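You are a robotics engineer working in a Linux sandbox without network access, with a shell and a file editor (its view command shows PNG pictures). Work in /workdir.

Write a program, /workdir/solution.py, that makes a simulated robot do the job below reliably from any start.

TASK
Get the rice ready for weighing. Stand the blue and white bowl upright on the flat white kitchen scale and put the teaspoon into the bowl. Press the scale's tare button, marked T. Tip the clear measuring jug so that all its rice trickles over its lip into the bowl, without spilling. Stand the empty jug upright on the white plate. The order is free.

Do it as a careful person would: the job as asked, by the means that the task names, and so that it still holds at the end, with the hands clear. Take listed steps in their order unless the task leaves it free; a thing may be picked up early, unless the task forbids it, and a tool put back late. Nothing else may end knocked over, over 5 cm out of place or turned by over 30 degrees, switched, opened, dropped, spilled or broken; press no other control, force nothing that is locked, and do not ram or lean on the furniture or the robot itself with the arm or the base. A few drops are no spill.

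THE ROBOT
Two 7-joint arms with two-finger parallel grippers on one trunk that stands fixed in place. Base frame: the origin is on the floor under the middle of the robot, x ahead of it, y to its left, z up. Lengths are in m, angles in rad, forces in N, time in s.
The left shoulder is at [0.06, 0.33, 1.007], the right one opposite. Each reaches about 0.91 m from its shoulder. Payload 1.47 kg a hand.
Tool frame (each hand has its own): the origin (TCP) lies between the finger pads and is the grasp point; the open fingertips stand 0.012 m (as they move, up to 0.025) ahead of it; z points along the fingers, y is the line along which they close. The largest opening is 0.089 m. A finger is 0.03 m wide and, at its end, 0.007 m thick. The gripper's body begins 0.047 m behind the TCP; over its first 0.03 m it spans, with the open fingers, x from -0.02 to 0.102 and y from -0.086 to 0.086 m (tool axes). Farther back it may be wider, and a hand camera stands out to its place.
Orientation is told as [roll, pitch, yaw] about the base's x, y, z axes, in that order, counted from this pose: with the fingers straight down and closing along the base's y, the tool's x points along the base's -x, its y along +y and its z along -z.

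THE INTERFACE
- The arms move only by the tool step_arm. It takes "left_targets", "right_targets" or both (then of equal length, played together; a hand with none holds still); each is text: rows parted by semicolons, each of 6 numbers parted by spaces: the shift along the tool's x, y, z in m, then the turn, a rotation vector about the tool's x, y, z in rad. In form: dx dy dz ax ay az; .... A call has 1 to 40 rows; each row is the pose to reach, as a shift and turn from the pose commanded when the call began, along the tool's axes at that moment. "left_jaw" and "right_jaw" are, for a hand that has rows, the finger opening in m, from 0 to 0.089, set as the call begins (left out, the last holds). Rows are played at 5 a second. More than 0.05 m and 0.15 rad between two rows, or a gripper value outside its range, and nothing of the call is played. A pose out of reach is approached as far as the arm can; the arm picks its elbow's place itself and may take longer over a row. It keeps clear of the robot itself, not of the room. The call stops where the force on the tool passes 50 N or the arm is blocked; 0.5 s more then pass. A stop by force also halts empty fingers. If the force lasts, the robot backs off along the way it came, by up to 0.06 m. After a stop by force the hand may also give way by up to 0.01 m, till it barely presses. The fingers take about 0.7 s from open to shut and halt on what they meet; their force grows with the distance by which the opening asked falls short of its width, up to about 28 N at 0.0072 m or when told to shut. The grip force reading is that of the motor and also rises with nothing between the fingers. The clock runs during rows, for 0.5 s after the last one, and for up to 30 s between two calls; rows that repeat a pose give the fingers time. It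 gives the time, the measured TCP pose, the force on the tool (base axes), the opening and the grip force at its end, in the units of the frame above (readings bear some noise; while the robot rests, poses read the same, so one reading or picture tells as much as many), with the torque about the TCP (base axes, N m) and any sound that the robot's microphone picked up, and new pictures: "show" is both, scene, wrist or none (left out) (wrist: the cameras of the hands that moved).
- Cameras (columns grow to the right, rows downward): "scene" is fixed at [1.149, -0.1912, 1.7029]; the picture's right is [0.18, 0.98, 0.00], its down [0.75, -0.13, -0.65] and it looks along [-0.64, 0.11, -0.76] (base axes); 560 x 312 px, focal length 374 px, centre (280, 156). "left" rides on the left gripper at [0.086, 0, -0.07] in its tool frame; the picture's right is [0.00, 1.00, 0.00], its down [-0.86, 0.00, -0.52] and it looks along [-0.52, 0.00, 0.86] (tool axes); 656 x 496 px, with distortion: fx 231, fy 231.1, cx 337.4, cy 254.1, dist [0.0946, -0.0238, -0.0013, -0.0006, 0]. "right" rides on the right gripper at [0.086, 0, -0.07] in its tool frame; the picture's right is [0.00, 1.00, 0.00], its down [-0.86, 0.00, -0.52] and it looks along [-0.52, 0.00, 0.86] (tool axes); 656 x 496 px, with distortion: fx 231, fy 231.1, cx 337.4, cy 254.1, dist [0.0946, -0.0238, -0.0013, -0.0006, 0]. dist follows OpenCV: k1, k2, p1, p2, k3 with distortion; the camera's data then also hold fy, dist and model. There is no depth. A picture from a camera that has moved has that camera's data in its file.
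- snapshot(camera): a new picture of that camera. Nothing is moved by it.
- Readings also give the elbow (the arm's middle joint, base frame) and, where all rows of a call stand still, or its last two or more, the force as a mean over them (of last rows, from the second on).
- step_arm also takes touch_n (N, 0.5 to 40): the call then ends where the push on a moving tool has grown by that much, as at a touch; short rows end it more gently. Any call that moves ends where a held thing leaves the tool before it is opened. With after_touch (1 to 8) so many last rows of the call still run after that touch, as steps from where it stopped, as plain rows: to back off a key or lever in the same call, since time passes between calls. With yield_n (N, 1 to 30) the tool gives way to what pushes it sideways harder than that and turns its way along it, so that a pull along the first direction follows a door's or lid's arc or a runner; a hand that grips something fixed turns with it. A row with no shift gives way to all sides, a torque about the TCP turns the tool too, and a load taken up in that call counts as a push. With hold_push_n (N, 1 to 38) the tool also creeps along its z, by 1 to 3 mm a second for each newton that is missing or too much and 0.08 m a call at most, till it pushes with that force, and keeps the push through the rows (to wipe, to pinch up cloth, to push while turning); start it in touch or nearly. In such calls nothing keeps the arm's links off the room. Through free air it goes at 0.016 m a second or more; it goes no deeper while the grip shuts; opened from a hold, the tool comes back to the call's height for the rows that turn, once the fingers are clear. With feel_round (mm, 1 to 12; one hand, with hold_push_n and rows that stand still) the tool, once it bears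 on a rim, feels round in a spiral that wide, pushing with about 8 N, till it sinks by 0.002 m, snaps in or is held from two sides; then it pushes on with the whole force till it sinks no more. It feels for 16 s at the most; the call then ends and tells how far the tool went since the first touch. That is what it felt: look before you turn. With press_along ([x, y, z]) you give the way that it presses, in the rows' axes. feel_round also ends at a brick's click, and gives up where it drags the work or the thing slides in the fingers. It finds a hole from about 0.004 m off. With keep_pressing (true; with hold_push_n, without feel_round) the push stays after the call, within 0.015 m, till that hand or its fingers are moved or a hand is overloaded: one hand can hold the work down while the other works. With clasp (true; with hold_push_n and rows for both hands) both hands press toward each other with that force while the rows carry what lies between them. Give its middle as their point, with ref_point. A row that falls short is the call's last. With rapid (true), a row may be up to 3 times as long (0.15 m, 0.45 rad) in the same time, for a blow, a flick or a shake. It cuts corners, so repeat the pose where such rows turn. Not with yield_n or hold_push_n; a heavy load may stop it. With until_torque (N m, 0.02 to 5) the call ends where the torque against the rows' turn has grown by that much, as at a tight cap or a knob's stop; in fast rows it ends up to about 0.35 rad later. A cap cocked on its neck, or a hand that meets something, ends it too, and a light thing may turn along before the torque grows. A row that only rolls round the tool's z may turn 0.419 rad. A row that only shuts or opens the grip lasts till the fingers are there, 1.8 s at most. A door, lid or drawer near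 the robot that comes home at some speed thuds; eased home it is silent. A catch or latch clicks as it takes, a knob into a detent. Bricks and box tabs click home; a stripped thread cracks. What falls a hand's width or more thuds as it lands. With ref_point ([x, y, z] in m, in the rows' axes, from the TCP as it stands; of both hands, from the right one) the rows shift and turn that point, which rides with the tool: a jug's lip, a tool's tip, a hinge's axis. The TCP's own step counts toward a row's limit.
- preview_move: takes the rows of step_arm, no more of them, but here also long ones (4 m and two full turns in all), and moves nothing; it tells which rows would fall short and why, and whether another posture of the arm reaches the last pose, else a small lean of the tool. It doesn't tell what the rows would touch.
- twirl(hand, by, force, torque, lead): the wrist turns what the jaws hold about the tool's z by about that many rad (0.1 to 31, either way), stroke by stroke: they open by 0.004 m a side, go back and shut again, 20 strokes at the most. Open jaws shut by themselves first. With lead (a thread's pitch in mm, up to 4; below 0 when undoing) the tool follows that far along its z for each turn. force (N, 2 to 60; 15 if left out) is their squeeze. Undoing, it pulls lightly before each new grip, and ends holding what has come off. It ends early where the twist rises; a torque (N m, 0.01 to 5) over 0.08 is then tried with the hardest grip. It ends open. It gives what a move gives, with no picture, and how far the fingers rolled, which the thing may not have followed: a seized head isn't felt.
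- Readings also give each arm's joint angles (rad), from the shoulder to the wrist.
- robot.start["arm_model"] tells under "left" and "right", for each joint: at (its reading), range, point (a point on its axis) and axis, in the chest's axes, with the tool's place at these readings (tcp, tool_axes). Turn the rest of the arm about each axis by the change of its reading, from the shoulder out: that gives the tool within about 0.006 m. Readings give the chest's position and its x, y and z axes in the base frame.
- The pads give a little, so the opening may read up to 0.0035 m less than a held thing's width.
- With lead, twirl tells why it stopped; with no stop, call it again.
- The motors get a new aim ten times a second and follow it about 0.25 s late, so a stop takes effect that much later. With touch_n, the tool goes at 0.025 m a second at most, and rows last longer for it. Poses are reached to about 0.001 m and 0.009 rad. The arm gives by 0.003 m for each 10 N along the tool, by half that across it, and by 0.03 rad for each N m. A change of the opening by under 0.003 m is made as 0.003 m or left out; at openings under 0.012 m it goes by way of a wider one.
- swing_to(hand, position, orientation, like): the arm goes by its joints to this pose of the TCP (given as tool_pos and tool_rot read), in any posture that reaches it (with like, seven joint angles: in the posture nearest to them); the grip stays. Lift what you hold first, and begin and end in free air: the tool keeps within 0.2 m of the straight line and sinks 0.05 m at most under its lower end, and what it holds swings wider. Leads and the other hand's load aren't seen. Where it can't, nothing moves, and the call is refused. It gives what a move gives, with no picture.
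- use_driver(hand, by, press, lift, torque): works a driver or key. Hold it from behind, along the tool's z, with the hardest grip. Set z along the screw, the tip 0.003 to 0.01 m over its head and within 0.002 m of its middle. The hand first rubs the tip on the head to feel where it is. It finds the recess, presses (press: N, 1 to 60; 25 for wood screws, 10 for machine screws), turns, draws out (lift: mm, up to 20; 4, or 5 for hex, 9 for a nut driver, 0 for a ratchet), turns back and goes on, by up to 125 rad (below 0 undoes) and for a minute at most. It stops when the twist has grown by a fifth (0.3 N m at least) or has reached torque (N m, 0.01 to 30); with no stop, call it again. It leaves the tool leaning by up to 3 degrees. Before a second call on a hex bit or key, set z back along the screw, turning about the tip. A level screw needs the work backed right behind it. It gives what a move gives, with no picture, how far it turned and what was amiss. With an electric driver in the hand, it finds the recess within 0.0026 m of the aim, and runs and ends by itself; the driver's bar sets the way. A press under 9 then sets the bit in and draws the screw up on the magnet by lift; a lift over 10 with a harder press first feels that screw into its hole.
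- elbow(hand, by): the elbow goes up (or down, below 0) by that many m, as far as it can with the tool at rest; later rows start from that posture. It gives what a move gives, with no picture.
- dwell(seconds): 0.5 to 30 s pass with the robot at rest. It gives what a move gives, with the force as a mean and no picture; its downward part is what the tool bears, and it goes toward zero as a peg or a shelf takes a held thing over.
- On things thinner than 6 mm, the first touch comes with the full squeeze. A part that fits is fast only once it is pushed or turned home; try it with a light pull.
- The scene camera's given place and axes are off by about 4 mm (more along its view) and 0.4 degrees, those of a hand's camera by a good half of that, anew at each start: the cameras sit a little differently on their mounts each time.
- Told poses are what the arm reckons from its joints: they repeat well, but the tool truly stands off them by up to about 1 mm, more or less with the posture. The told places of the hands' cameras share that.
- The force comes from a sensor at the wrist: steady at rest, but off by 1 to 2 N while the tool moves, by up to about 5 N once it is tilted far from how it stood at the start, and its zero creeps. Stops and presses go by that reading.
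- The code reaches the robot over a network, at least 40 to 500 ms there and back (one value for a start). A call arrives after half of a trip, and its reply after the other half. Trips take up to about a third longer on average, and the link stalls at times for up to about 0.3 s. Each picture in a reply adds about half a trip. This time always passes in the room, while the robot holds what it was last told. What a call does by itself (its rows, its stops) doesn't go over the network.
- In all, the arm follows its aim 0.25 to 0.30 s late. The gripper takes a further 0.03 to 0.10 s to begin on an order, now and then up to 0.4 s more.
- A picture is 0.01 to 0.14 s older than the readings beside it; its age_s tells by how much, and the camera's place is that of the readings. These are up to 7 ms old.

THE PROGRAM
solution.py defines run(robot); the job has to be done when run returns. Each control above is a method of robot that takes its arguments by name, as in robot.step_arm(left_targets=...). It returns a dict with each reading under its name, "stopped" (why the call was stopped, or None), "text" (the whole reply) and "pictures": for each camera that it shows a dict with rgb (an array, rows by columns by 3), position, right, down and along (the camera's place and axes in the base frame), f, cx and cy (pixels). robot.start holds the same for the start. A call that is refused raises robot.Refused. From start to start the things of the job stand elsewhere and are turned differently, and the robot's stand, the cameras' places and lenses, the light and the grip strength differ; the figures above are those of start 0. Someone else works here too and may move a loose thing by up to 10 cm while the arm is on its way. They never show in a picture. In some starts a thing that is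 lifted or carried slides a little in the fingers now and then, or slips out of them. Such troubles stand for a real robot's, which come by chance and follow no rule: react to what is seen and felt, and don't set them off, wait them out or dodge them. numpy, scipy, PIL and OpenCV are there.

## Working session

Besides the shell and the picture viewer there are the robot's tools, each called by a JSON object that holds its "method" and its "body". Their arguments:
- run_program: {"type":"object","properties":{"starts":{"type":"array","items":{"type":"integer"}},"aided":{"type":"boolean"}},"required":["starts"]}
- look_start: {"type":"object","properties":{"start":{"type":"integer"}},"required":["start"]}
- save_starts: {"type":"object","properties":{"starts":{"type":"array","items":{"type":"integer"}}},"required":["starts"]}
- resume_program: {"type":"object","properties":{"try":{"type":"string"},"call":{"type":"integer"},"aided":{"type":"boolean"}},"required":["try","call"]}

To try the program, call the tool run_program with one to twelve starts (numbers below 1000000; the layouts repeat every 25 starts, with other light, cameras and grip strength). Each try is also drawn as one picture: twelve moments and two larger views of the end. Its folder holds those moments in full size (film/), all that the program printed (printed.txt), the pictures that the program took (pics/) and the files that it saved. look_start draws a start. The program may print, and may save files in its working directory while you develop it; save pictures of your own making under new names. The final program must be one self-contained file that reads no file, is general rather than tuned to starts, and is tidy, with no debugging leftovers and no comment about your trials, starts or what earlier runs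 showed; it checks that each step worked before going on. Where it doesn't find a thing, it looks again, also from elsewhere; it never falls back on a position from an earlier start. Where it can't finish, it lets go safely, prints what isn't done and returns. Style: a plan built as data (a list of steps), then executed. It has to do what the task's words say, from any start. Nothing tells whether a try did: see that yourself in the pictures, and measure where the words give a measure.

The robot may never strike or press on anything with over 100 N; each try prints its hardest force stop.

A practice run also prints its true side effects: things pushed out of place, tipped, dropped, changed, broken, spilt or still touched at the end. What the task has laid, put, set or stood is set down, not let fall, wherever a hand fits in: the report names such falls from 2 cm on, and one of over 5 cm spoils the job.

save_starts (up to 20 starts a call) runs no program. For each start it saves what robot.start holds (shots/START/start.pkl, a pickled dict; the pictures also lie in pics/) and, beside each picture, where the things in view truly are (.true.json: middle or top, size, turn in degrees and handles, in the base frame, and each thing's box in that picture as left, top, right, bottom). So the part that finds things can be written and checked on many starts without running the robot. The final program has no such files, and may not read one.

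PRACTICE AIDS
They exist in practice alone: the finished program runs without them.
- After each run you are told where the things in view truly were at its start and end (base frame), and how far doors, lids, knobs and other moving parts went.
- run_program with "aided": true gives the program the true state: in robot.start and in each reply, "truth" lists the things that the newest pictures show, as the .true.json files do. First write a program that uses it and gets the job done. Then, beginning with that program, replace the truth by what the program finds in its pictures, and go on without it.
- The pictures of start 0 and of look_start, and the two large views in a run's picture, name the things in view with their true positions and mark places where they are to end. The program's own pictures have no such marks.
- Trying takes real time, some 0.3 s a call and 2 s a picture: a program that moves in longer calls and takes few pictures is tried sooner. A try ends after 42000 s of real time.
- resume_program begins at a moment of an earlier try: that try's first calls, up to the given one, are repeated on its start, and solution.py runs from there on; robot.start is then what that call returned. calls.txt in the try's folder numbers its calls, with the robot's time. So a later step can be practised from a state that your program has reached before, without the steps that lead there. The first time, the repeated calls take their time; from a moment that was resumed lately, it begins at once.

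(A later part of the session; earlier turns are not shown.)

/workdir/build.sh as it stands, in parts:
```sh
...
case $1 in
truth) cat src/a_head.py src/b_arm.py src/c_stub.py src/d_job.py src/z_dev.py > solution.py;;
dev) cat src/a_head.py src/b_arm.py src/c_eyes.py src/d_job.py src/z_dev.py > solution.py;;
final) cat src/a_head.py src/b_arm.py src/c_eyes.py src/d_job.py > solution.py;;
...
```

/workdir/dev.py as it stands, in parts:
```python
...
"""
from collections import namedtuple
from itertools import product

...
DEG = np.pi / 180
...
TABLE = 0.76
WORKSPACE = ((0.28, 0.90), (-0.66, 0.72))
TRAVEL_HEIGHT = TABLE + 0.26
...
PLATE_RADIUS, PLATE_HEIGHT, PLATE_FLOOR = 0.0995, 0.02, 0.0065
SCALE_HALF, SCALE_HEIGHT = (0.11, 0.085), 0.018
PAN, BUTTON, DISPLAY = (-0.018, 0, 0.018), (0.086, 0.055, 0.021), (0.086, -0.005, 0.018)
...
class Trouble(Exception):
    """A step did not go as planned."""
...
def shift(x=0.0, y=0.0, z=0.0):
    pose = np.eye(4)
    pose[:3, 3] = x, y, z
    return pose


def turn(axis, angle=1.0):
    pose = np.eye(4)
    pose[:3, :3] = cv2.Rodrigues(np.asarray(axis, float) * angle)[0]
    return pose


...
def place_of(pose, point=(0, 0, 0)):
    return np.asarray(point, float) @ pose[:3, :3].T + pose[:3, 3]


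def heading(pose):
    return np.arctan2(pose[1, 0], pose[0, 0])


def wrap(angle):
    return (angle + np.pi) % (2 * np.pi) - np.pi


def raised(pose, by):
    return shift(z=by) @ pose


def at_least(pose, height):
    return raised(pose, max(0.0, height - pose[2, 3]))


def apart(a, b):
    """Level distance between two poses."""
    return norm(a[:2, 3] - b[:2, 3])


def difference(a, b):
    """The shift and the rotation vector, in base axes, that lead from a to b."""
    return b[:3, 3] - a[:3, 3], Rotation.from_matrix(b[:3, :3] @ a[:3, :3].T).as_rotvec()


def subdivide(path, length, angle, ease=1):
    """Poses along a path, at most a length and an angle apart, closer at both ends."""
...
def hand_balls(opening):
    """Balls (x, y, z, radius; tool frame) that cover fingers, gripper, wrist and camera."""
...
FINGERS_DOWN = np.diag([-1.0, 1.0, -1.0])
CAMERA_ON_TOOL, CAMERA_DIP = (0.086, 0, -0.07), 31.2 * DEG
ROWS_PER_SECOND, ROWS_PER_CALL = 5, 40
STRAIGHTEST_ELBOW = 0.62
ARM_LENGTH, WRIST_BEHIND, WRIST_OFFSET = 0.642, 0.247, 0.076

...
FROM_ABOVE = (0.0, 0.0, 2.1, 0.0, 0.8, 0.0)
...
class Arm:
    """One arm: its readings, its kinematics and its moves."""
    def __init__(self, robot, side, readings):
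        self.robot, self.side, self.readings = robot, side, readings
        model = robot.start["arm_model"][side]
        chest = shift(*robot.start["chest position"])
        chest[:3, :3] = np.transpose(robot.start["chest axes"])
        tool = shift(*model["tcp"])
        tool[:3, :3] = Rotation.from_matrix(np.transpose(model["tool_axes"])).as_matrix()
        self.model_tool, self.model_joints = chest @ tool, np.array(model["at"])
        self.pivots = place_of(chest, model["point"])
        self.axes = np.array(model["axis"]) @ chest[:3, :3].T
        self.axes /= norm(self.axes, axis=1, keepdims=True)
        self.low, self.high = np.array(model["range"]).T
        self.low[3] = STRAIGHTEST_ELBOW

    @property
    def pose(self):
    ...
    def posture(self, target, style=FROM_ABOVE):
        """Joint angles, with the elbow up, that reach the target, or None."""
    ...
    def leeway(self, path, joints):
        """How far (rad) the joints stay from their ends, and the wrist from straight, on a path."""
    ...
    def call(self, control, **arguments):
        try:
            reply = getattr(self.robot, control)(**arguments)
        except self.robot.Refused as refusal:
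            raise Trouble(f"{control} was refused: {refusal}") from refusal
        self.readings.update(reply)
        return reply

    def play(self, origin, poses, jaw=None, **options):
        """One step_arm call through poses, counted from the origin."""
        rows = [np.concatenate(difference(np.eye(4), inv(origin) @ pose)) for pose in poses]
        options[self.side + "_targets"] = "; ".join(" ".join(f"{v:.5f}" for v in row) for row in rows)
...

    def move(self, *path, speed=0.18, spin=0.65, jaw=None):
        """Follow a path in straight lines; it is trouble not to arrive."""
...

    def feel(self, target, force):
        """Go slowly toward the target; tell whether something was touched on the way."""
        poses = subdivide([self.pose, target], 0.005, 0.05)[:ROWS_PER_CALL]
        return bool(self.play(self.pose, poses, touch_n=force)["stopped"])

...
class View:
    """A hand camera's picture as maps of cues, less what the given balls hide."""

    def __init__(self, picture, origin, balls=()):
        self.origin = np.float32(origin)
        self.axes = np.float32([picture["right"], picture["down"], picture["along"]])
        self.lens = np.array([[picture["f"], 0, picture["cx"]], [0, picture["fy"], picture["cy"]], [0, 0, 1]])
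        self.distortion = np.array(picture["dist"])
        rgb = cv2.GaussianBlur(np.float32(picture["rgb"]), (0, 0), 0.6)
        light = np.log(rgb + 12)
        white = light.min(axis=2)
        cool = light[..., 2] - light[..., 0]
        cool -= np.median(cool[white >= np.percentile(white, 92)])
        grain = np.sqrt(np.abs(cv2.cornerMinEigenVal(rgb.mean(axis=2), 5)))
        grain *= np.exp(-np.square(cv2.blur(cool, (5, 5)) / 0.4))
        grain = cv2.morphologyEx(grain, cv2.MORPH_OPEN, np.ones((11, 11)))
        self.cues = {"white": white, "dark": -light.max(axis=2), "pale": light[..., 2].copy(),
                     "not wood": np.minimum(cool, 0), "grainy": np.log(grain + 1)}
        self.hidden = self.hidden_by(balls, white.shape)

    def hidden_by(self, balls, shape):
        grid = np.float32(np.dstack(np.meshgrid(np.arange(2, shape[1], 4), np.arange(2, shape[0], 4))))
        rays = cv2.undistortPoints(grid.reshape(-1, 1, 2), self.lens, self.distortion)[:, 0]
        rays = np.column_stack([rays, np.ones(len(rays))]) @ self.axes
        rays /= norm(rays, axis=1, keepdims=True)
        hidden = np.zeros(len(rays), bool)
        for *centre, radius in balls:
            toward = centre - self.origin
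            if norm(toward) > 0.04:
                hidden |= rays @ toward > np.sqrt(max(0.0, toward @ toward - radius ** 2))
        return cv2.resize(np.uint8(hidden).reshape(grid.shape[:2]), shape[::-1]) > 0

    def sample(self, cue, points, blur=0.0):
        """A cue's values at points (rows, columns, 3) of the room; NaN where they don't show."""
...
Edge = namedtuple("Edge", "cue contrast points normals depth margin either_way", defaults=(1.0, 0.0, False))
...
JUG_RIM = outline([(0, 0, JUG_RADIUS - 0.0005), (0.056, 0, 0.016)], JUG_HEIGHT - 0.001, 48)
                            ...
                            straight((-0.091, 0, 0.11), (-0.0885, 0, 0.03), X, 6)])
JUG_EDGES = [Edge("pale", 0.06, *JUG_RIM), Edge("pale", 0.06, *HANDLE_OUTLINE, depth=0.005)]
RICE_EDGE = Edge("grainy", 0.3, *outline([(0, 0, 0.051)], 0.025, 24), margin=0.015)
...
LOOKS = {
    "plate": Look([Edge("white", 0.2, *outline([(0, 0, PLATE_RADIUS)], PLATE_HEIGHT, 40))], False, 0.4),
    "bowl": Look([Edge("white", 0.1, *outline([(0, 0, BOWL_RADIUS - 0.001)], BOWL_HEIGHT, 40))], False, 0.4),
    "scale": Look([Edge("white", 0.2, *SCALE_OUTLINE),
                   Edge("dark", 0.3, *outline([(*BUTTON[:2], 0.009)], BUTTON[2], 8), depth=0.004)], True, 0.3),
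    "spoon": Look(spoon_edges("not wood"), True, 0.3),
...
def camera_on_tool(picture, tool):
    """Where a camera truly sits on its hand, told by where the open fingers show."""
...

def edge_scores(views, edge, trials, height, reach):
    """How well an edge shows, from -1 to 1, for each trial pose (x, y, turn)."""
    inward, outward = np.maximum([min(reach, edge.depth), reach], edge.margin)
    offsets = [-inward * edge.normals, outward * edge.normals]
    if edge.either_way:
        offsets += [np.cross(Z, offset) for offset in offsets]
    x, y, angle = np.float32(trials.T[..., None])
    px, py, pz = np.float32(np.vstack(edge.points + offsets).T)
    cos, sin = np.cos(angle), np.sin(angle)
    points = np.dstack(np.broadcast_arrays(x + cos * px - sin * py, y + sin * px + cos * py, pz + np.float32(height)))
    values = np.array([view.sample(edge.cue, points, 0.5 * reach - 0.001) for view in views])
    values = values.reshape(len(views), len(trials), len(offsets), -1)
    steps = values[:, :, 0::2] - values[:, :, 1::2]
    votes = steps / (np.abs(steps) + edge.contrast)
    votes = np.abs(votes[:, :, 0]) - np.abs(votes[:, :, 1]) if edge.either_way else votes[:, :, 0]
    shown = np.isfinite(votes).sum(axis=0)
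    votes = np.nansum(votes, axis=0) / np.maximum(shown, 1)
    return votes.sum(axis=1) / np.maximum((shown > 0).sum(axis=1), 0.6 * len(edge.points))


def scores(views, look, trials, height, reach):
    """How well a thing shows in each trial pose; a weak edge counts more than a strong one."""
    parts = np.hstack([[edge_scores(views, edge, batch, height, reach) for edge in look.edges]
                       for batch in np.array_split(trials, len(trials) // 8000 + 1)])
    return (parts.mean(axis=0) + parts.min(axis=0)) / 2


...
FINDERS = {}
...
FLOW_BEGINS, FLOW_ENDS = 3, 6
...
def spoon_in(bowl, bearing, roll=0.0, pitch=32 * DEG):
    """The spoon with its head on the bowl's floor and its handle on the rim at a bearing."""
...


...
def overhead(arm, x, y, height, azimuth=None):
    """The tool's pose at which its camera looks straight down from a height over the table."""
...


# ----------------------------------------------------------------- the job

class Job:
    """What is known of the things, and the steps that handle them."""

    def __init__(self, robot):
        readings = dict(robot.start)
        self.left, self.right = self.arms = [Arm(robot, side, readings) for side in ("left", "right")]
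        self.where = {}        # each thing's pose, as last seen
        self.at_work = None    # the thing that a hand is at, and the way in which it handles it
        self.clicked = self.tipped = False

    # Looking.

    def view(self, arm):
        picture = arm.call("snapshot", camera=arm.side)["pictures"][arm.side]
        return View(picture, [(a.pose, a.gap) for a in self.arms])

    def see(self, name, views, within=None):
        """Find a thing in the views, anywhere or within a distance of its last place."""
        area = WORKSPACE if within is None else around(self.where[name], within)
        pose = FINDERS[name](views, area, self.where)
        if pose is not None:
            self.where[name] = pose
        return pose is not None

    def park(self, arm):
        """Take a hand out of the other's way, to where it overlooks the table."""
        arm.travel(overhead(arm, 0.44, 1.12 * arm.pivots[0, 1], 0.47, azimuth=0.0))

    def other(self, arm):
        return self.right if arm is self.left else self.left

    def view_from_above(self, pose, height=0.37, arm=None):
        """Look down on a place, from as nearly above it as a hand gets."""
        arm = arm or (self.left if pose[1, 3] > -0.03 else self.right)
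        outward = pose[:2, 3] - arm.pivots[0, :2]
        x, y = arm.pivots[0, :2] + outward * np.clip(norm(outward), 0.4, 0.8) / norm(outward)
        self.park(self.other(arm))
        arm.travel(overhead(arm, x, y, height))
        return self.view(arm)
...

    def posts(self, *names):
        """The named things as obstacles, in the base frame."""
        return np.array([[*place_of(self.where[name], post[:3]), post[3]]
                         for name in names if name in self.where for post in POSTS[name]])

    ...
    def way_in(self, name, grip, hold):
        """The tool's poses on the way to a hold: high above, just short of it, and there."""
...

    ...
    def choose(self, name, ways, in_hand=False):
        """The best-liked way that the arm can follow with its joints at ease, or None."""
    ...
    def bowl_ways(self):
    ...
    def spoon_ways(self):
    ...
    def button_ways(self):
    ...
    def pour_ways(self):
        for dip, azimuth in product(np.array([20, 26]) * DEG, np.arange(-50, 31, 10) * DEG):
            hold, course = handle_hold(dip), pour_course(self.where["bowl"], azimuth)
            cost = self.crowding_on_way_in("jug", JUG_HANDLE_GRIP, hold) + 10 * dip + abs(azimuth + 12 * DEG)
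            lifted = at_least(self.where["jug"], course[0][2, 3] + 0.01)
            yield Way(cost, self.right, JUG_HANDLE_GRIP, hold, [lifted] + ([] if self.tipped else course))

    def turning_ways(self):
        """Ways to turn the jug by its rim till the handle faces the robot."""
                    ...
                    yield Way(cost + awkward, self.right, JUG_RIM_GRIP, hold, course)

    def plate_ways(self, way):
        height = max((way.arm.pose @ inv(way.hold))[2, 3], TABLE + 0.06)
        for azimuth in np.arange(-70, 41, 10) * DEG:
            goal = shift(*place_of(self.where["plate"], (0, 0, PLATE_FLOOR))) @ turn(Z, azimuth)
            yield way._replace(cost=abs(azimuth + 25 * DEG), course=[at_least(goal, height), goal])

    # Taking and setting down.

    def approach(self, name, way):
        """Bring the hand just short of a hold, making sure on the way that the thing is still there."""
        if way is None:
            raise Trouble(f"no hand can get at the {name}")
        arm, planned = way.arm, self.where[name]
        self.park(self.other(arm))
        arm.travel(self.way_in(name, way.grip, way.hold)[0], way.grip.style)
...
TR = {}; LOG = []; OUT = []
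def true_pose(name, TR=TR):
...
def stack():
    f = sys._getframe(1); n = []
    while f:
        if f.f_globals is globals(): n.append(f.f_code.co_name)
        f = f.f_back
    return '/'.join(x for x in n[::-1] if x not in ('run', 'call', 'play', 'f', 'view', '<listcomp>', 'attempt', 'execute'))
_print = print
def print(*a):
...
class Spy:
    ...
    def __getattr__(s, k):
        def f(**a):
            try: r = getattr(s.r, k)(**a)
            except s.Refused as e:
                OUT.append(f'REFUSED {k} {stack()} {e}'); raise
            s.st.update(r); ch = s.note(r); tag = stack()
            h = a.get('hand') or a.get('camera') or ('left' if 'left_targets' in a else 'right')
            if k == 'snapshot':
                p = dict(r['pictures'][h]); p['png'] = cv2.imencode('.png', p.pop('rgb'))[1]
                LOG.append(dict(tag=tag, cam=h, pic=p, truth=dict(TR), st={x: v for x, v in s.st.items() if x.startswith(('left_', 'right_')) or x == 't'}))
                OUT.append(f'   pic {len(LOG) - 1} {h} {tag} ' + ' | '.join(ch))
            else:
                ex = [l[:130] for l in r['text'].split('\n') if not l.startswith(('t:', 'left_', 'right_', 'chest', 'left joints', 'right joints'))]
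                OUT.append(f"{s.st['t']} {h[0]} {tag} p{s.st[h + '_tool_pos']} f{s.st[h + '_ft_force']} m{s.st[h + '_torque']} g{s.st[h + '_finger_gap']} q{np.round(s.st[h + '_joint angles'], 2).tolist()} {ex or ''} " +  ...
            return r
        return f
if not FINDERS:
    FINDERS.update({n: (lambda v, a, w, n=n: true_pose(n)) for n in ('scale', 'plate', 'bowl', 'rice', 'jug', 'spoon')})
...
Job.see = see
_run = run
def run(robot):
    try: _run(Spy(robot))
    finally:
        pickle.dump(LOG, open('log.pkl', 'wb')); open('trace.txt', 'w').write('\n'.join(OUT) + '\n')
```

View /workdir/v/a.png

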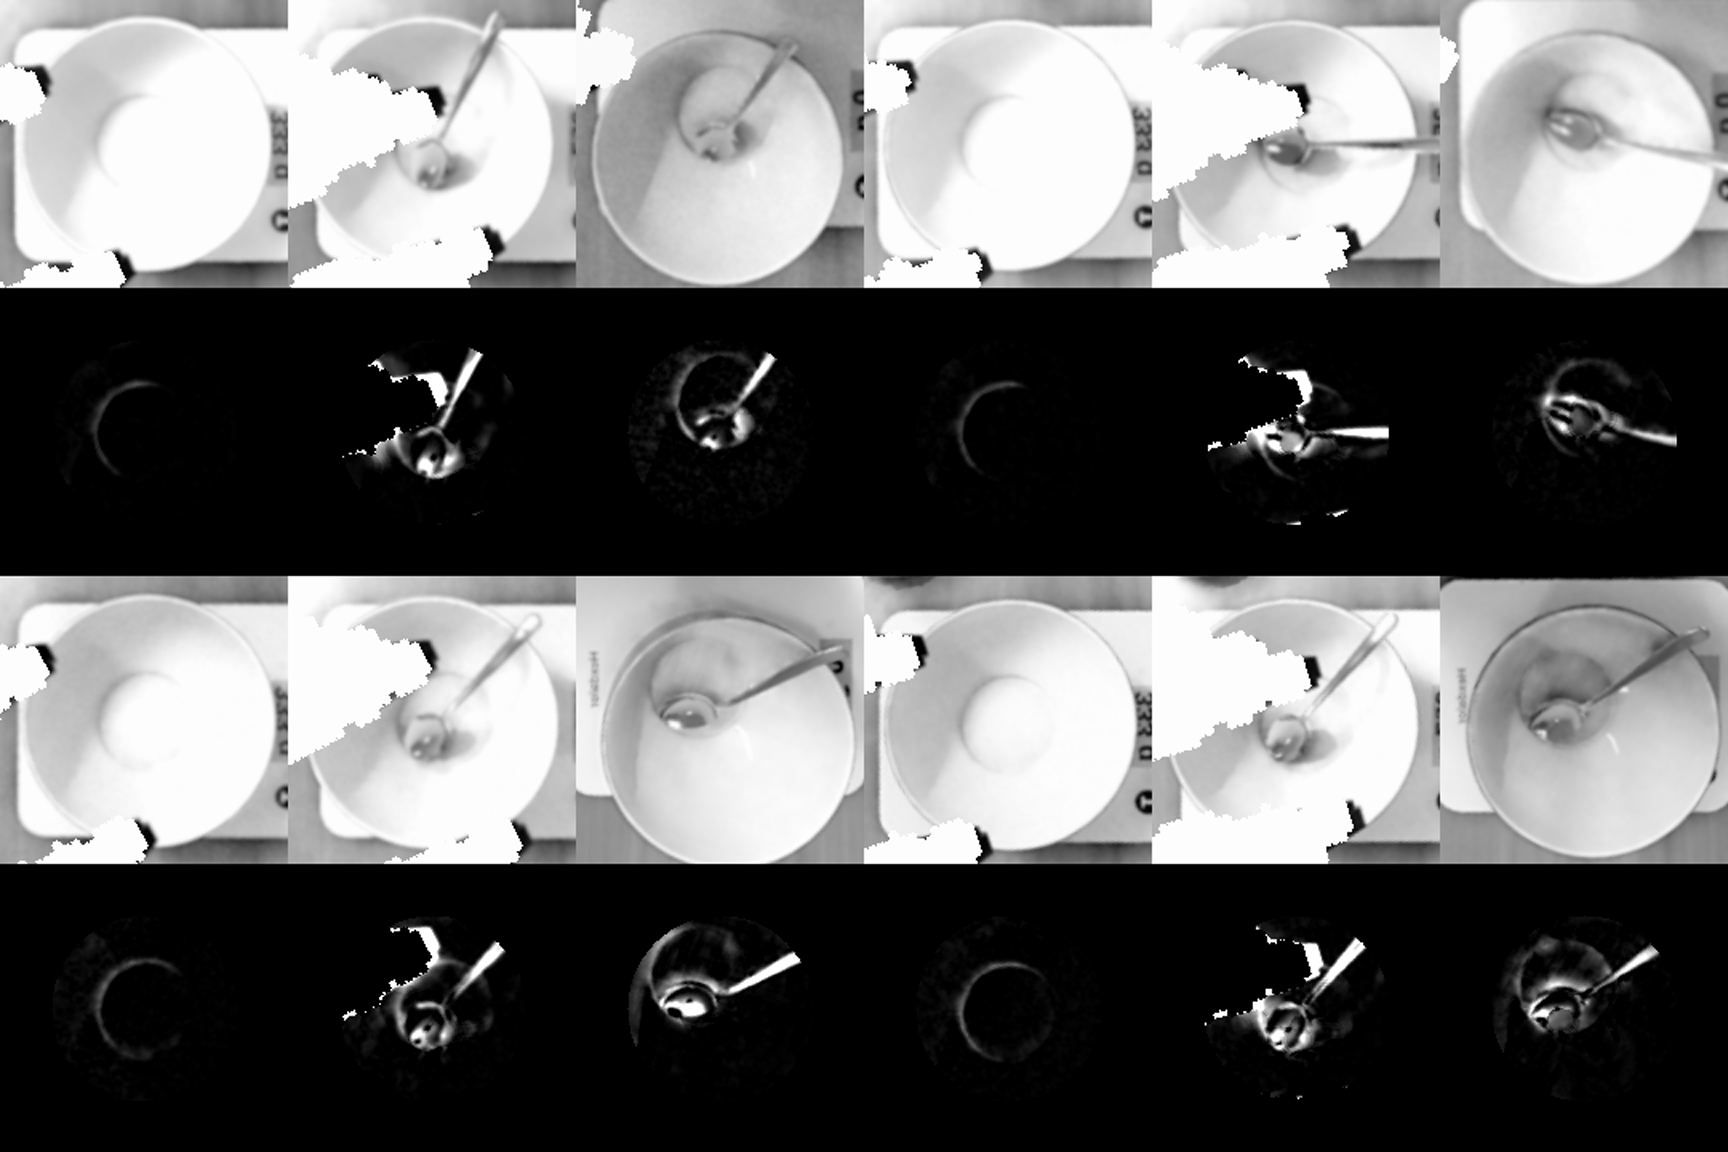

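```bash
cd /workdir; cp -r src src_v1; python - <<'E'
s=open('src/c_eyes.py').read()
s=s.replace("toward @ toward - radius ** 2","toward @ toward - (radius + 0.0035) ** 2")
s=s.replace('''    """A hand camera's picture as maps of cues, less what the given balls hide."""''','''    """A picture as maps of cues, less what the given balls hide."""''')
s=s.replace('''        self.lens = np.array([[picture["f"], 0, picture["cx"]], [0, picture["fy"], picture["cy"]], [0, 0, 1]])
        self.distortion = np.array(picture["dist"])
''','''        self.lens = np.diag([picture["f"], picture.get("fy", picture["f"]), 1.0])
        self.lens[:2, 2] = picture["cx"], picture["cy"]
        self.distortion = np.array(picture.get("dist", np.zeros(5)))
''')
s=s.replace('Edge("pale", 0.06, *JUG_RIM), ','Edge("pale", 0.06, *JUG_RIM, either_way=True), ')
s=s.replace("def edge_scores(views, edge, trials, height, reach):","def edge_scores(views, edge, trials, heights, reach):")
s=s.replace("np.dstack(np.broadcast_arrays(x + cos * px - sin * py, y + sin * px + cos * py, pz + np.float32(height)))","np.dstack([x + cos * px - sin * py, y + sin * px + cos * py, np.float32(heights)[:, None] + pz])")
a=s.index('def scores')
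s=s[:a]+'''def scores(views, look, trials, floor, reach):
    """How well a thing shows in each trial pose; a weak edge counts more than a strong one."""
    parts = np.hstack([[edge_scores(views, edge, batch, floor(batch), reach) for edge in look.edges]
                       for batch in np.array_split(trials, len(trials) // 8000 + 1)])
    return (parts.mean(axis=0) + parts.min(axis=0)) / 2


def match(views, look, spans, floor):
    """The score and the pose at which a thing shows best, searched from coarse to fine.

    The spans bound x, y and the turn; floor gives the height at which trial poses stand.
    """
    stride = np.array([0.008, 0.008, 0.008 / 0.07])
    xs, ys, turns = [np.arange(low, high + step, step) for (low, high), step in zip(spans, stride)]
    trials = np.stack(np.meshgrid(xs, ys, turns if look.turns else [0.0]), axis=-1).reshape(-1, 3)
    neighbours = np.array(list(product((-1, 0, 1), (-1, 0, 1), (-1, 0, 1) if look.turns else (0,))))
    for reach, kept in ((0.007, 400), (0.004, 100), (0.0025, 20), (0.002, 8), (0.002, 1)):
        marks = scores(views, look, trials, floor, reach)
        best = trials[np.argsort(-marks)[:kept]]
        stride /= 2
        trials = np.unique((best[:, None] + neighbours * stride).reshape(-1, 3).round(6), axis=0)
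    x, y, angle = best[0]
    return marks.max(), shift(x, y, floor(best)[0]) @ turn(Z, angle)


def around(pose, distance, angle=np.pi):
    """Spans of x, y and turn round a pose."""
    middle = np.array([*pose[:2, 3], heading(pose)])
    return np.transpose([middle - (distance, distance, angle), middle + (distance, distance, angle)])


def spoon_bearing(view, bowl):
    """Which way the dark streak of a spoon points in the white bowl; None if there is none."""
    x, y = np.meshgrid(*[np.arange(-0.07, 0.07, 0.001)] * 2)
    dark = view.sample("dark", np.dstack([x, y, np.full_like(x, 0.05)]) + bowl[:3, 3])
    dark[np.isnan(dark)] = -9
    streak = cv2.morphologyEx(dark, cv2.MORPH_TOPHAT, np.ones((13, 13))) > 0.15
    streak &= np.hypot(x, y) < 0.057
    if streak.sum() < 220:
        return None
    handle = (x + 1j * y)[streak]
    return np.angle(np.sum(handle * np.abs(handle) ** 3))


'''
open('src/c_eyes.py','w').write(s)

s=open('src/b_arm.py').read()
s=s.replace("ROWS_PER_SECOND, ROWS_PER_CALL = 5, 40\n","ROWS_PER_SECOND, ROWS_PER_CALL = 5, 40\nWIDE_OPEN = 0.089\n")
s=s.replace("        self.low[3] = STRAIGHTEST_ELBOW\n","        self.low[3] = STRAIGHTEST_ELBOW\n        self.camera = None\n")
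a=s.index('    def feel(')
s=s[:a]+'''    def feel(self, *path, force):
        """Follow a short path slowly; tell whether something was touched on the way."""
        poses = subdivide([self.pose, *path], 0.005, 0.05)[:ROWS_PER_CALL]
        return bool(self.play(self.pose, poses, touch_n=force)["stopped"])

    def set_jaw(self, opening):
        self.play(self.pose, [self.pose] * 3, opening)

    def wait(self, seconds):
        self.call("dwell", seconds=seconds)

    def rise(self):
        """Go up to the height of travel, drawing the hand in if the arm is too short for that."""
        if self.pose[2, 3] < TRAVEL_HEIGHT - 0.01:
            inward = -place_of(turn(Z, self.bearing(self.pose)), X)
            targets = [shift(*inward * by) @ at_least(self.pose, TRAVEL_HEIGHT) for by in np.arange(0, 0.1, 0.015)]
            self.move(next((t for t in targets if self.leeway([self.pose, t], self.joints) > 0), targets[2]))

    def travel(self, target, style=FROM_ABOVE):
        """Take the empty hand to a pose, passing high over the things with its fingers open."""
        self.rise()
        if self.gap < WIDE_OPEN - 0.004:
            self.set_jaw(WIDE_OPEN)
        joints = self.posture(target, style)
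        if joints is None:
            raise Trouble(f"a pose is out of the {self.side} hand's reach")
        if np.abs(joints - self.joints).max() > 0.02:
            angles = Rotation.from_matrix(target[:3, :3] @ FINGERS_DOWN).as_euler("xyz")
            self.call("swing_to", hand=self.side, position=target[:3, 3].tolist(),
                      orientation=angles.tolist(), like=np.clip(joints, self.low, self.high).tolist())


'''
open('src/b_arm.py','w').write(s)

s=open('src/d_job.py').read()
head=s[:s.index('# ----------------------------------------------------------------- the job')]
ways=s[s.index('    def posts(self'):s.index('    # Taking and setting down.')]
new=head+'''# ----------------------------------------------------------------- looking

class Watcher:
    """Finds the things, and keeps their poses."""

    def __init__(self, robot):
        readings = dict(robot.start)
        self.left, self.right = self.arms = [Arm(robot, side, readings) for side in ("left", "right")]
        self.where = {}
        self.jug_full = True

    def other(self, arm):
        return self.right if arm is self.left else self.left

    def hands(self):
        """Both hands as balls in the base frame."""
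        return [(*place_of(arm.pose, ball[:3]), ball[3]) for arm in self.arms for ball in hand_balls(arm.gap)]

    def view(self, arm):
        picture = arm.call("snapshot", camera=arm.side)["pictures"][arm.side]
        if arm.camera is None and arm.gap > WIDE_OPEN - 0.001:
            arm.camera = camera_on_tool(picture, arm.pose)
        return View(picture, place_of(arm.pose, CAMERA_ON_TOOL if arm.camera is None else arm.camera), self.hands())

    def scene_view(self):
        picture = self.left.call("snapshot", camera="scene")["pictures"]["scene"]
        return View(picture, picture["position"], self.hands())

    def floor(self, name, places):
        """The heights at which a thing would stand at these places."""
        heights = np.full(len(places), TABLE)
        if name not in ("scale", "plate") and "scale" in self.where:
            offsets = (places[:, :2] - self.where["scale"][:2, 3]) @ self.where["scale"][:2, :2]
            heights[np.all(np.abs(offsets) < SCALE_HALF, axis=1)] += SCALE_HEIGHT
        if name not in ("scale", "plate") and "plate" in self.where:
            heights[norm(places[:, :2] - self.where["plate"][:2, 3], axis=1) < PLATE_RADIUS] += PLATE_FLOOR
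        return heights

    def see(self, name, *sights, spans=EVERYWHERE):
        """Find a thing in the best of some sights, each a list of views by one camera."""
        look = LOOKS["empty jug" if name == "jug" and not self.jug_full else name]
        found = [match(views, look, spans, partial(self.floor, name)) for views in sights]
        score, pose = max(found, key=lambda pair: pair[0])
        if score >= look.enough:
            self.where[name] = pose
        return score >= look.enough

    def see_again(self, name, *sights):
        return self.see(name, *sights, spans=around(self.where[name], 0.14))

    def glance(self, name):
        """Look for a thing near its last place, from wherever the cameras are."""
        return (self.see_again(name, *([self.view(arm)] for arm in self.arms))
                or self.see_again(name, [self.scene_view()]))

    def park(self, arm):
        """Take a hand out of the other's way, to where it overlooks the table."""
        arm.travel(overhead(arm, 0.44, 1.12 * arm.pivots[0, 1], 0.47, azimuth=0.0))

    def overview(self):
        for arm in sorted(self.arms, key=lambda arm: abs(arm.pose[1, 3])):
            self.park(arm)
        return [[self.view(arm)] for arm in self.arms]

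    def view_from_above(self, pose, arm=None):
        """Look down on a place, from as nearly above it as a hand gets."""
        arm = arm or (self.left if pose[1, 3] > -0.03 else self.right)
        outward = pose[:2, 3] - arm.pivots[0, :2]
        x, y = arm.pivots[0, :2] + outward * np.clip(norm(outward) - 0.02, 0.4, 0.8) / norm(outward)
        self.park(self.other(arm))
        arm.travel(overhead(arm, x, y, 0.37))
        return self.view(arm)

    def search(self, name):
        """Look for a thing all over the table, from more and more places."""
        if self.see(name, *self.overview()):
            return
        for x, y in product((0.48, 0.68), (0.1, -0.15, 0.4, -0.4)):
            if self.see(name, [self.view_from_above(shift(x, y))]):
                return
        raise Trouble(f"the {name} is nowhere to be seen")

    def locate(self, name):
        """Look at a thing from above its last place, or else search for it."""
        if name not in self.where or not self.see_again(name, [self.view_from_above(self.where[name])]):
            self.search(name)

    def locate_jug(self):
        """The rice gives the clear jug away; its rim and handle show from close above."""
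        for attempt in range(4):
            if attempt and self.jug_full:
                self.search("rice")
                self.where["jug"] = self.where["rice"]
            spot = shift(*self.where["jug"][:3, 3]) @ turn(Z, attempt * 45 * DEG)
            views = [self.view_from_above(spot @ shift(y=y), self.right) for y in (0.05, -0.05)]
            if self.see_again("jug", views):
                return
        raise Trouble("the jug's rim and handle can't be made out")

    def shows_rice(self, view, pose):
        """Whether there is rice in a vessel at this pose."""
        look = LOOKS["rice"]
        return match([view], look, around(pose, 0.01), lambda places: np.full(len(places), pose[2, 3]))[0] > look.enough


# ---------------------------------------------------------------- planning

class Planner(Watcher):
    """Lists the ways to handle each thing, and chooses among them."""

'''+ways+'''
# ----------------------------------------------------------------- the job

class Job(Planner):
    """The steps of the job, and their checks."""

    def __init__(self, robot):
        super().__init__(robot)
        self.at_work = None    # the thing that a hand is at, and the way in which it handles it
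        self.trail = []        # the poses through which that thing has been carried
        self.spoon_laid = self.tared = self.poured = self.jug_stood = self.clear = False

    # Taking and setting down.

    def make_sure(self, name, arm, planned):
        """Look whether a thing still stands where the hand is bound for."""
        for _ in range(3):
            before = self.where[name]
            found = self.see(name, [self.view(arm)], spans=around(before, 0.03, 0.3))
            off, askew = difference(planned, self.where[name])
            if not found or norm(off) > 0.012 or norm(askew) > 10 * DEG:
                raise Trouble(f"the {name} is no longer where it was seen")
            if apart(before, self.where[name]) < 0.004:
                return

    def approach(self, name, way):
        """Bring the hand just short of a hold."""
        if way is None:
            raise Trouble(f"no hand can get at the {name}")
        arm, planned = way.arm, self.where[name]
        self.clear = False
        self.park(self.other(arm))
        arm.travel(self.way_in(name, way.grip, way.hold)[0], way.grip.style)
        self.make_sure(name, arm, planned)
        arm.move(self.way_in(name, way.grip, way.hold)[1], speed=0.12, jaw=way.grip.opening)
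        self.make_sure(name, arm, planned)

    def take(self, name, way):
        self.approach(name, way)
        arm, (_, short, there) = way.arm, self.way_in(name, way.grip, way.hold)
        self.at_work, self.trail = (name, way), [self.where[name]]
        if arm.feel(short, there, force=4.0) and norm(difference(arm.pose, there)[0]) > 0.004:
            raise Trouble(f"the fingers met something on their way to the {name}")
        arm.set_jaw(0.0)
        self.check_hold()

    def holding(self):
        if self.at_work is None:
            return False
        way = self.at_work[1]
        return way.grip.gaps[0] < way.arm.gap < way.grip.gaps[1]

    def check_hold(self):
        if not self.holding():
            raise Trouble(f"the {self.at_work[0]} is not in the fingers")

    def held_pose(self):
        way = self.at_work[1]
        return way.arm.pose @ inv(way.hold)

    def carry(self, *course, speed=0.12, spin=0.6):
        way = self.at_work[1]
        self.trail += course
        way.arm.move(*[pose @ way.hold for pose in course], speed=speed, spin=spin)
        self.check_hold()

    def set_down(self, goal, force=4.0, beyond=0.025):
        """Lower the held thing till it bears on something, and let go."""
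        name, way = self.at_work
        way.arm.feel(raised(goal, -beyond) @ way.hold, force=force)
        self.check_hold()
        self.where[name] = goal
        self.let_go()

    def let_go(self):
        (_, way), self.at_work = self.at_work, None
        way.arm.set_jaw(way.grip.opening)
        way.arm.move(way.arm.pose @ shift(z=-way.grip.back), speed=0.08)

    def put_back(self):
        """Retrace the held thing's trail, and set it down where it was taken."""
        gaps = [np.sum(norm(difference(self.held_pose(), pose), axis=1) * (1, 0.1)) for pose in self.trail]
        origin, *passed = self.trail[:np.argmin(gaps) + 1]
        if passed:
            self.carry(*passed[::-1], raised(origin, min(0.03, passed[0][2, 3] - origin[2, 3])), spin=0.4)
        self.set_down(origin)

    def recover(self):
        """Free the hands safely after trouble."""
        if self.holding():
            self.put_back()
        elif self.at_work:
            self.where[self.at_work[0]] = shift(*self.held_pose()[:2, 3], TABLE)
            self.let_go()

    # The steps.

    def survey(self):
        sights = self.overview()
        for name in ("scale", "plate", "bowl", "rice"):
            if not self.see(name, *sights):
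                self.search(name)
        self.see("spoon", *sights)
        self.where["jug"] = self.where["rice"]

    def move_bowl(self):
        self.locate("bowl")
        if not self.bowl_on_scale():
            way = self.choose("bowl", self.bowl_ways())
            self.take("bowl", way)
            lifted, above, goal = way.course
            self.carry(lifted, speed=0.08)
            self.carry(above)
            [self.view(arm) for arm in self.arms]
            self.set_down(goal)
            self.tared &= not self.jug_full

    def move_spoon(self):
        self.locate("spoon")
        way = self.choose("spoon", self.spoon_ways())
        self.take("spoon", way)
        lifted, middle, above, goal = way.course
        self.carry(lifted)
        self.carry(middle, above)
        self.view(way.arm)
        self.carry(raised(goal, 0.025))
        self.set_down(goal, force=2.5, beyond=0.008)

    def press_tare(self):
        way = self.choose("scale", self.button_ways())
        self.approach("scale", way)
        arm, there = way.arm, self.where["scale"] @ way.hold
        arm.move(raised(there, 0.012), speed=0.08)
        for force in (7, 14, 28):
            arm.feel(raised(there, -0.004 - 0.0003 * force), force=force)
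            self.tared = "click" in arm.readings["text"]
            arm.move(raised(there, 0.012), speed=0.08)
            if self.tared:
                break

    def turn_jug(self):
        way = self.choose("jug", self.turning_ways())
        self.take("jug", way)
        self.carry(way.course[0], speed=0.04)
        self.carry(*way.course[1:-1], spin=0.5)
        self.set_down(way.course[-1])

    def take_jug(self):
        """Lift the jug by its handle, having turned it first if the handle is out of reach."""
        self.locate_jug()
        way = self.choose("jug", self.pour_ways())
        if way is None:
            self.turn_jug()
            self.locate_jug()
            way = self.choose("jug", self.pour_ways())
        self.take("jug", way)
        self.view(way.arm)
        self.carry(way.course[0], speed=0.08)
        return way

    def pour(self):
        way = self.at_work[1] if self.holding() else self.take_jug()
        course, aimed_at = way.course[1:], self.where["bowl"]
        self.carry(course[0])
        if not self.glance("bowl") or apart(aimed_at, self.where["bowl"]) > 0.012:
            raise Trouble("the bowl is no longer where it was seen")
        self.carry(*course[1:FLOW_BEGINS + 1], spin=0.35)
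        self.carry(*course[FLOW_BEGINS + 1:FLOW_ENDS + 1], spin=0.06)
        self.carry(*course[FLOW_ENDS + 1:], spin=0.12)
        way.arm.wait(1.5)
        self.jug_full = False
        self.carry(*course[-2::-1], spin=0.5)
        self.carry(way.course[0])
        del self.trail[2:]

    def move_jug(self):
        held = self.at_work[1] if self.holding() else self.take_jug()
        way = self.choose("jug", self.plate_ways(held), in_hand=True)
        if way is None:
            raise Trouble("the plate is out of reach")
        above, goal = way.course
        self.carry(above)
        if not self.glance("plate"):
            raise Trouble("the plate is no longer where it was seen")
        goal[:2, 3] = self.where["plate"][:2, 3]
        self.carry(at_least(goal, above[2, 3]), raised(goal, 0.035))
        self.view(way.arm)
        self.set_down(goal)
        self.view(way.arm)

    def withdraw(self):
        sights = self.overview()
        for name in ("bowl", "plate"):
            if not self.see_again(name, *sights):
                self.locate(name)
        self.clear = True

    # The looks that follow them.

    def look_at_bowl(self):
        self.locate("bowl")

    def look_into_bowl(self):
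        view = self.view_from_above(self.where["bowl"])
        if not self.see_again("bowl", [view]):
            self.search("bowl")
        bearing = spoon_bearing(view, self.where["bowl"])
        self.spoon_laid = bearing is not None
        if self.spoon_laid:
            self.where["spoon"] = spoon_in(self.where["bowl"], bearing)

    def look_at_rice(self):
        self.jug_full = self.shows_rice(self.view(self.right), self.held_pose())
        self.poured = not self.jug_full and self.shows_rice(self.view(self.left), self.where["bowl"])

    def look_at_jug(self):
        self.locate_jug()
        self.jug_stood = True

    # The checks.

    def all_found(self):
        return "jug" in self.where

    def bowl_on_scale(self):
        return self.all_found() and apart(self.where["bowl"], self.where["scale"] @ shift(*PAN)) < 0.02

    def jug_on_plate(self):
        return self.jug_stood and apart(self.where["jug"], self.where["plate"]) < 0.02


Step = namedtuple("Step", "task actions done")
PLAN = [
    Step("find the things", [Job.survey, Job.locate_jug], Job.all_found),
    Step("stand the bowl on the scale", [Job.move_bowl, Job.look_at_bowl], Job.bowl_on_scale),
    Step("put the teaspoon into the bowl", [Job.move_spoon, Job.look_into_bowl], lambda job: job.spoon_laid),
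    Step("press the tare button", [Job.press_tare], lambda job: job.tared),
    Step("pour the rice into the bowl", [Job.pour, Job.look_at_rice], lambda job: job.poured),
    Step("stand the jug on the plate", [Job.move_jug, Job.look_at_jug], Job.jug_on_plate),
    Step("take the hands clear", [Job.withdraw], lambda job: job.clear),
]
ATTEMPTS = 5


def attempt(job, task, actions):
    """Carry out actions; tell whether that went without trouble."""
    try:
        for action in actions:
            action(job)
    except Trouble as trouble:
        print(f"{task}: {trouble}")
        return False
    return True


def run(robot):
    job, attempts = Job(robot), Counter()
    while True:
        step = next((step for step in PLAN if not step.done(job)), None)
        if step is None or attempts[step.task] == ATTEMPTS:
            break
        attempts[step.task] += 1
        if not attempt(job, step.task, step.actions):
            attempt(job, "free the hands", [Job.recover])
    for step in PLAN:
        if not step.done(job):
            print("Not done:", step.task)
'''
new=new.replace("([] if self.tipped else course)","(course if self.jug_full else [])")
open('src/d_job.py','w').write(new)
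s=open('src/a_head.py').read()
s=s.replace("from collections import namedtuple\n","from collections import Counter, namedtuple\nfrom functools import partial\n").replace("WORKSPACE = ((0.28, 0.90), (-0.66, 0.72))","EVERYWHERE = ((0.28, 0.90), (-0.66, 0.72), (-np.pi, np.pi))")
open('src/a_head.py','w').write(s)
s=open('src/z_dev.py').read()
a=s.index("if not FINDERS"); b=s.index("_run = run")
s=s[:a]+'''_match = match
def match(views, look, spans, floor):
    t0 = time.process_time(); sc, P = _match(views, look, spans, floor); name = next((k for k, v in LOOKS.items() if v is look), '?')
    if not RUNNING: return sc, P
    tr = np.array([[*P[:2, 3], heading(P)]]); parts = [round(float(edge_scores(views, e, tr, floor(tr), .002)[0]), 2) for e in look.edges]
    msg = f'   match {name} {sc:.2f}{"" if sc >= look.enough else " NO"} {parts} cpu {time.process_time() - t0:.1f} at {P[:3, 3].round(3)} {heading(P) / DEG:.0f}'; n = name.split()[-1]
    if ('jug' if n == 'rice' else n) in TR:
        T = true_pose(n); o = P[:3, 3] - T[:3, 3]; msg += f' ERR {(o * 1000).round(1)} {wrap(heading(P) - heading(T)) / DEG * look.turns:.1f}' + (' WRONG' if sc >= look.enough and norm(o) > .007 and n != 'rice' else '')
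    OUT.append(msg); MATCHES.append(dict(name=name, pics=[getattr(v, 'index', None) for v in views], spans=np.array(spans), tag=stack(), score=sc, pose=P)); return sc, P
RUNNING = []; MATCHES = []
_View = View
def View(picture, origin, balls=()):
    v = _View(picture, origin, balls); v.index = len(LOG) - 1
    if RUNNING and len(balls): LOG[-1].update(origin=np.array(origin), balls=np.array(balls))
    return v
_sb = spoon_bearing
def spoon_bearing(view, bowl):
    r = _sb(view, bowl); OUT.append(f"   spoon_bearing {r and round(r / DEG)} truth {TR.get('spoon')}"); return r
'''+s[b:]
s=s.replace("    try: _run(Spy(robot))","    RUNNING.append(1)\n    try: _run(Spy(robot))").replace("pickle.dump(LOG, open('log.pkl', 'wb'));","pickle.dump(LOG, open('log.pkl', 'wb')); pickle.dump(MATCHES, open('matches.pkl', 'wb'));")
s=s.replace("'attempt', 'execute'","'attempt', 'execute', '<genexpr>', 'see', 'see_again', 'match'")
s=s.replace("""            h = a.get('hand') or a.get('camera') or ('left' if 'left_targets' in a else 'right')""","""            h = a.get('hand') or a.get('camera') or ('left' if 'left_targets' in a else 'right')""")
open('src/z_dev.py','w').write(s)
E
sed -n '/^def overhead/,/^# ---/p' src/d_job.py; ./build.sh dev; python -c "
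from dev import *
import dev
dev._print(overhead(None,0.5,0,.37,0.)[2,3]-TABLE)"; python plantest.py | cut -c1-250
```

```text
def overhead(arm, x, y, height, azimuth=None):
    """The tool's pose at which its camera looks straight down from a height over the table."""
    camera = shift(x, y, TABLE + height)
    azimuth = arm.bearing(camera) if azimuth is None else azimuth
    return camera @ aim(azimuth, np.pi / 2 - CAMERA_DIP) @ inv(shift(*CAMERA_ON_TOOL))


# ----------------------------------------------------------------- looking
0.2655741789826753
0 bowl l c0.5 lw0.29 tw90>90 h-18 0.1s | spoon r c3.1 lw0.36 tw-101>-27 h180 0.2s | scale l c0.8 lw0.45 tw44>44 h0 0.1s | jug r c3.6 lw0.53 tw80>-23 h160 0.0s
1 bowl l c0.5 lw0.34 tw90>90 h-31 0.1s | spoon l c0.4 lw0.43 tw87>-35 h120 0.2s | scale l c0.5 lw0.46 tw45>45 h0 0.1s | jug r c3.5 lw0.41 tw47>-19 h170 0.0s
2 bowl l c0.6 lw0.47 tw55>56 h-42 0.1s | spoon l c0.6 lw0.33 tw-77>-21 h135 0.2s | scale l c0.5 lw0.46 tw45>45 h0 0.1s | jug r c3.5 lw0.49 tw73>-19 h170 0.0s
3 bowl l c0.5 lw0.33 tw90>90 h-36 0.1s | spoon l c0.6 lw0.41 tw136>-35 h120 0.3s | scale l c0.5 lw0.46 tw45>45 h0 0.1s | Tjug r c1.9 lw0.31 tw154>-17 h25 0.2s | jug r c3.5 lw0.41 tw102>-19 h170 0.0s
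4 bowl l c0.5 lw0.31 tw-90>-90 h-40 0.1s | spoon l c0.2 lw0.43 tw-77>-29 h120 0.2s | scale l c0.3 lw0.53 tw60>60 h0 0.1s | Tjug r c0.3 lw0.90 tw33>-11 h0 0.1s | jug r c3.5 lw0.48 tw75>-17 h170 0.0s
5 bowl l c0.5 lw0.36 tw90>90 h-34 0.1s | spoon l c0.2 lw0.42 tw-73>-26 h135 0.2s | scale l c0.7 lw0.44 tw44>44 h0 0.1s | Tjug r c1.2 lw0.67 tw128>-31 h-0 0.1s | jug r c3.6 lw0.34 tw61>-30 h160 0.0s
6 bowl l c0.5 lw0.31 tw-90>-90 h-14 0.1s | spoon l c0.4 lw0.41 tw94>-31 h120 0.2s | scale l c0.3 lw0.52 tw60>60 h0 0.1s | Tjug r c1.2 lw0.64 tw140>-20 h0 0.1s | jug r c3.5 lw0.38 tw74>-15 h170 0.0s
7 bowl l c0.6 lw0.38 tw-54>-56 h-22 0.1s | spoon l c3.6 lw0.41 tw-130>-159 h180 0.2s | scale l c0.5 lw0.64 tw45>45 h0 0.1s | jug r c3.5 lw0.51 tw74>-24 h170 0.0s
8 bowl l c0.5 lw0.30 tw90>90 h-42 0.1s | spoon l c0.4 lw0.30 tw-158>-25 h135 0.2s | scale l c0.5 lw0.56 tw45>45 h0 0.1s | jug r c3.5 lw0.39 tw68>-22 h170 0.0s
9 bowl l c0.5 lw0.37 tw-90>-90 h-21 0.1s | spoon l c0.1 lw0.32 tw-38>-19 h135 0.2s | scale l c0.8 lw0.45 tw44>44 h0 0.1s | Tjug r c1.8 lw0.29 tw-155>12 h-0 0.1s | jug r c3.6 lw0.53 tw78>-23 h160 0.0s
10 bowl l c0.6 lw0.45 tw-55>-56 h-37 0.1s | spoon r c1.4 lw0.71 tw113>104 h135 0.2s | scale l c0.3 lw0.53 tw60>60 h0 0.1s | Tjug r c1.4 lw0.47 tw4>154 h-15 0.1s | jug r c3.6 lw0.28 tw57>-27 h160 0.1s
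11 bowl l c0.6 lw0.41 tw-55>-56 h-37 0.1s | spoon l c0.6 lw0.24 tw161>-33 h120 0.5s | scale l c0.3 lw0.64 tw60>60 h0 0.1s | Tjug r c1.2 lw0.37 tw4>160 h-0 0.1s | jug r c3.6 lw0.30 tw65>-31 h160 0.0s
12 bowl l c0.6 lw0.30 tw-54>-56 h-42 0.1s | spoon l c0.6 lw0.31 tw148>-29 h120 0.3s | scale l c0.3 lw0.53 tw60>60 h0 0.1s | jug r c4.6 lw0.06 tw115>-11 h170 0.1s
13 bowl l c0.5 lw0.34 tw-90>-90 h-18 0.1s | spoon l c0.1 lw0.36 tw-26>-25 h135 0.2s | scale l c0.5 lw0.56 tw45>45 h0 0.1s | jug r c3.5 lw0.39 tw51>-22 h170 0.0s
14 bowl l c0.5 lw0.30 tw90>90 h-41 0.1s | spoon r c0.8 lw0.39 tw84>-74 h135 0.3s | scale l c0.3 lw0.52 tw60>60 h0 0.1s | Tjug r c2.2 lw0.31 tw-15>163 h0 0.4s | jug r c3.5 lw0.54 tw78>-15 h170 0.0s
15 bowl l c0.5 lw0.32 tw90>90 h-33 0.1s | spoon l c0.3 lw0.38 tw-98>-21 h135 0.2s | scale l c0.5 lw0.46 tw45>45 h0 0.1s | jug r c3.5 lw0.33 tw38>-19 h170 0.0s
16 bowl l c0.5 lw0.37 tw90>90 h-35 0.1s | spoon l c0.5 lw0.37 tw141>-26 h135 0.2s | scale l c0.7 lw0.44 tw44>44 h0 0.1s | jug r c3.6 lw0.34 tw60>-30 h160 0.0s
17 bowl l c0.8 lw0.55 tw20>24 h-31 0.1s | spoon l c0.3 lw0.34 tw-133>-21 h135 0.2s | scale l c0.5 lw0.46 tw45>45 h0 0.1s | jug r c3.5 lw0.42 tw68>-19 h170 0.0s
18 bowl l c0.8 lw0.43 tw19>23 h-27 0.1s | spoon l c1.6 lw0.30 tw-155>-160 h180 0.2s | scale l c0.5 lw0.64 tw45>45 h0 0.1s | Tjug r c1.2 lw0.54 tw-1>154 h0 0.1s | jug r c3.5 lw0.33 tw57>-24 h170 0.0s
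19 bowl l c0.5 lw0.32 tw90>90 h-34 0.1s | spoon l c0.2 lw0.45 tw-80>-26 h135 0.2s | scale l c0.7 lw0.44 tw44>44 h0 0.1s | jug r c3.6 lw0.33 tw87>-30 h160 0.0s
20 bowl l c0.5 lw0.30 tw90>90 h-42 0.1s | spoon l c0.1 lw0.30 tw-20>-25 h135 0.2s | scale l c0.5 lw0.56 tw45>45 h0 0.1s | Tjug r c1.2 lw0.82 tw130>-32 h-0 0.1s | jug r c3.5 lw0.30 tw59>-22 h170 0.0s
21 bowl l c0.6 lw0.31 tw-90>-56 h11 0.1s | spoon l c0.4 lw0.30 tw127>-25 h135 0.2s | scale l c0.5 lw0.56 tw45>45 h0 0.1s | jug r c3.5 lw0.39 tw68>-22 h170 0.0s
22 bowl l c0.6 lw0.45 tw55>56 h-23 0.1s | spoon r c3.0 lw0.44 tw43>-63 h150 0.2s | scale l c0.5 lw0.46 tw45>45 h0 0.1s | jug r c3.5 lw0.49 tw73>-19 h170 0.0s
23 bowl l c0.5 lw0.31 tw-90>-90 h-26 0.1s | spoon l c0.5 lw0.36 tw124>-33 h120 0.3s | scale l c0.3 lw0.64 tw60>60 h0 0.1s | jug r c3.5 lw0.32 tw70>-21 h170 0.0s
24 bowl l c0.5 lw0.30 tw-90>-90 h-16 0.1s | spoon l c0.6 lw0.38 tw82>-22 h135 0.2s | scale l c0.7 lw0.33 tw44>44 h0 0.1s | Tjug r c1.2 lw0.51 tw14>-11 h-0 0.1s | jug r c3.6 lw0.45 tw73>-27 h160 0.0s
```

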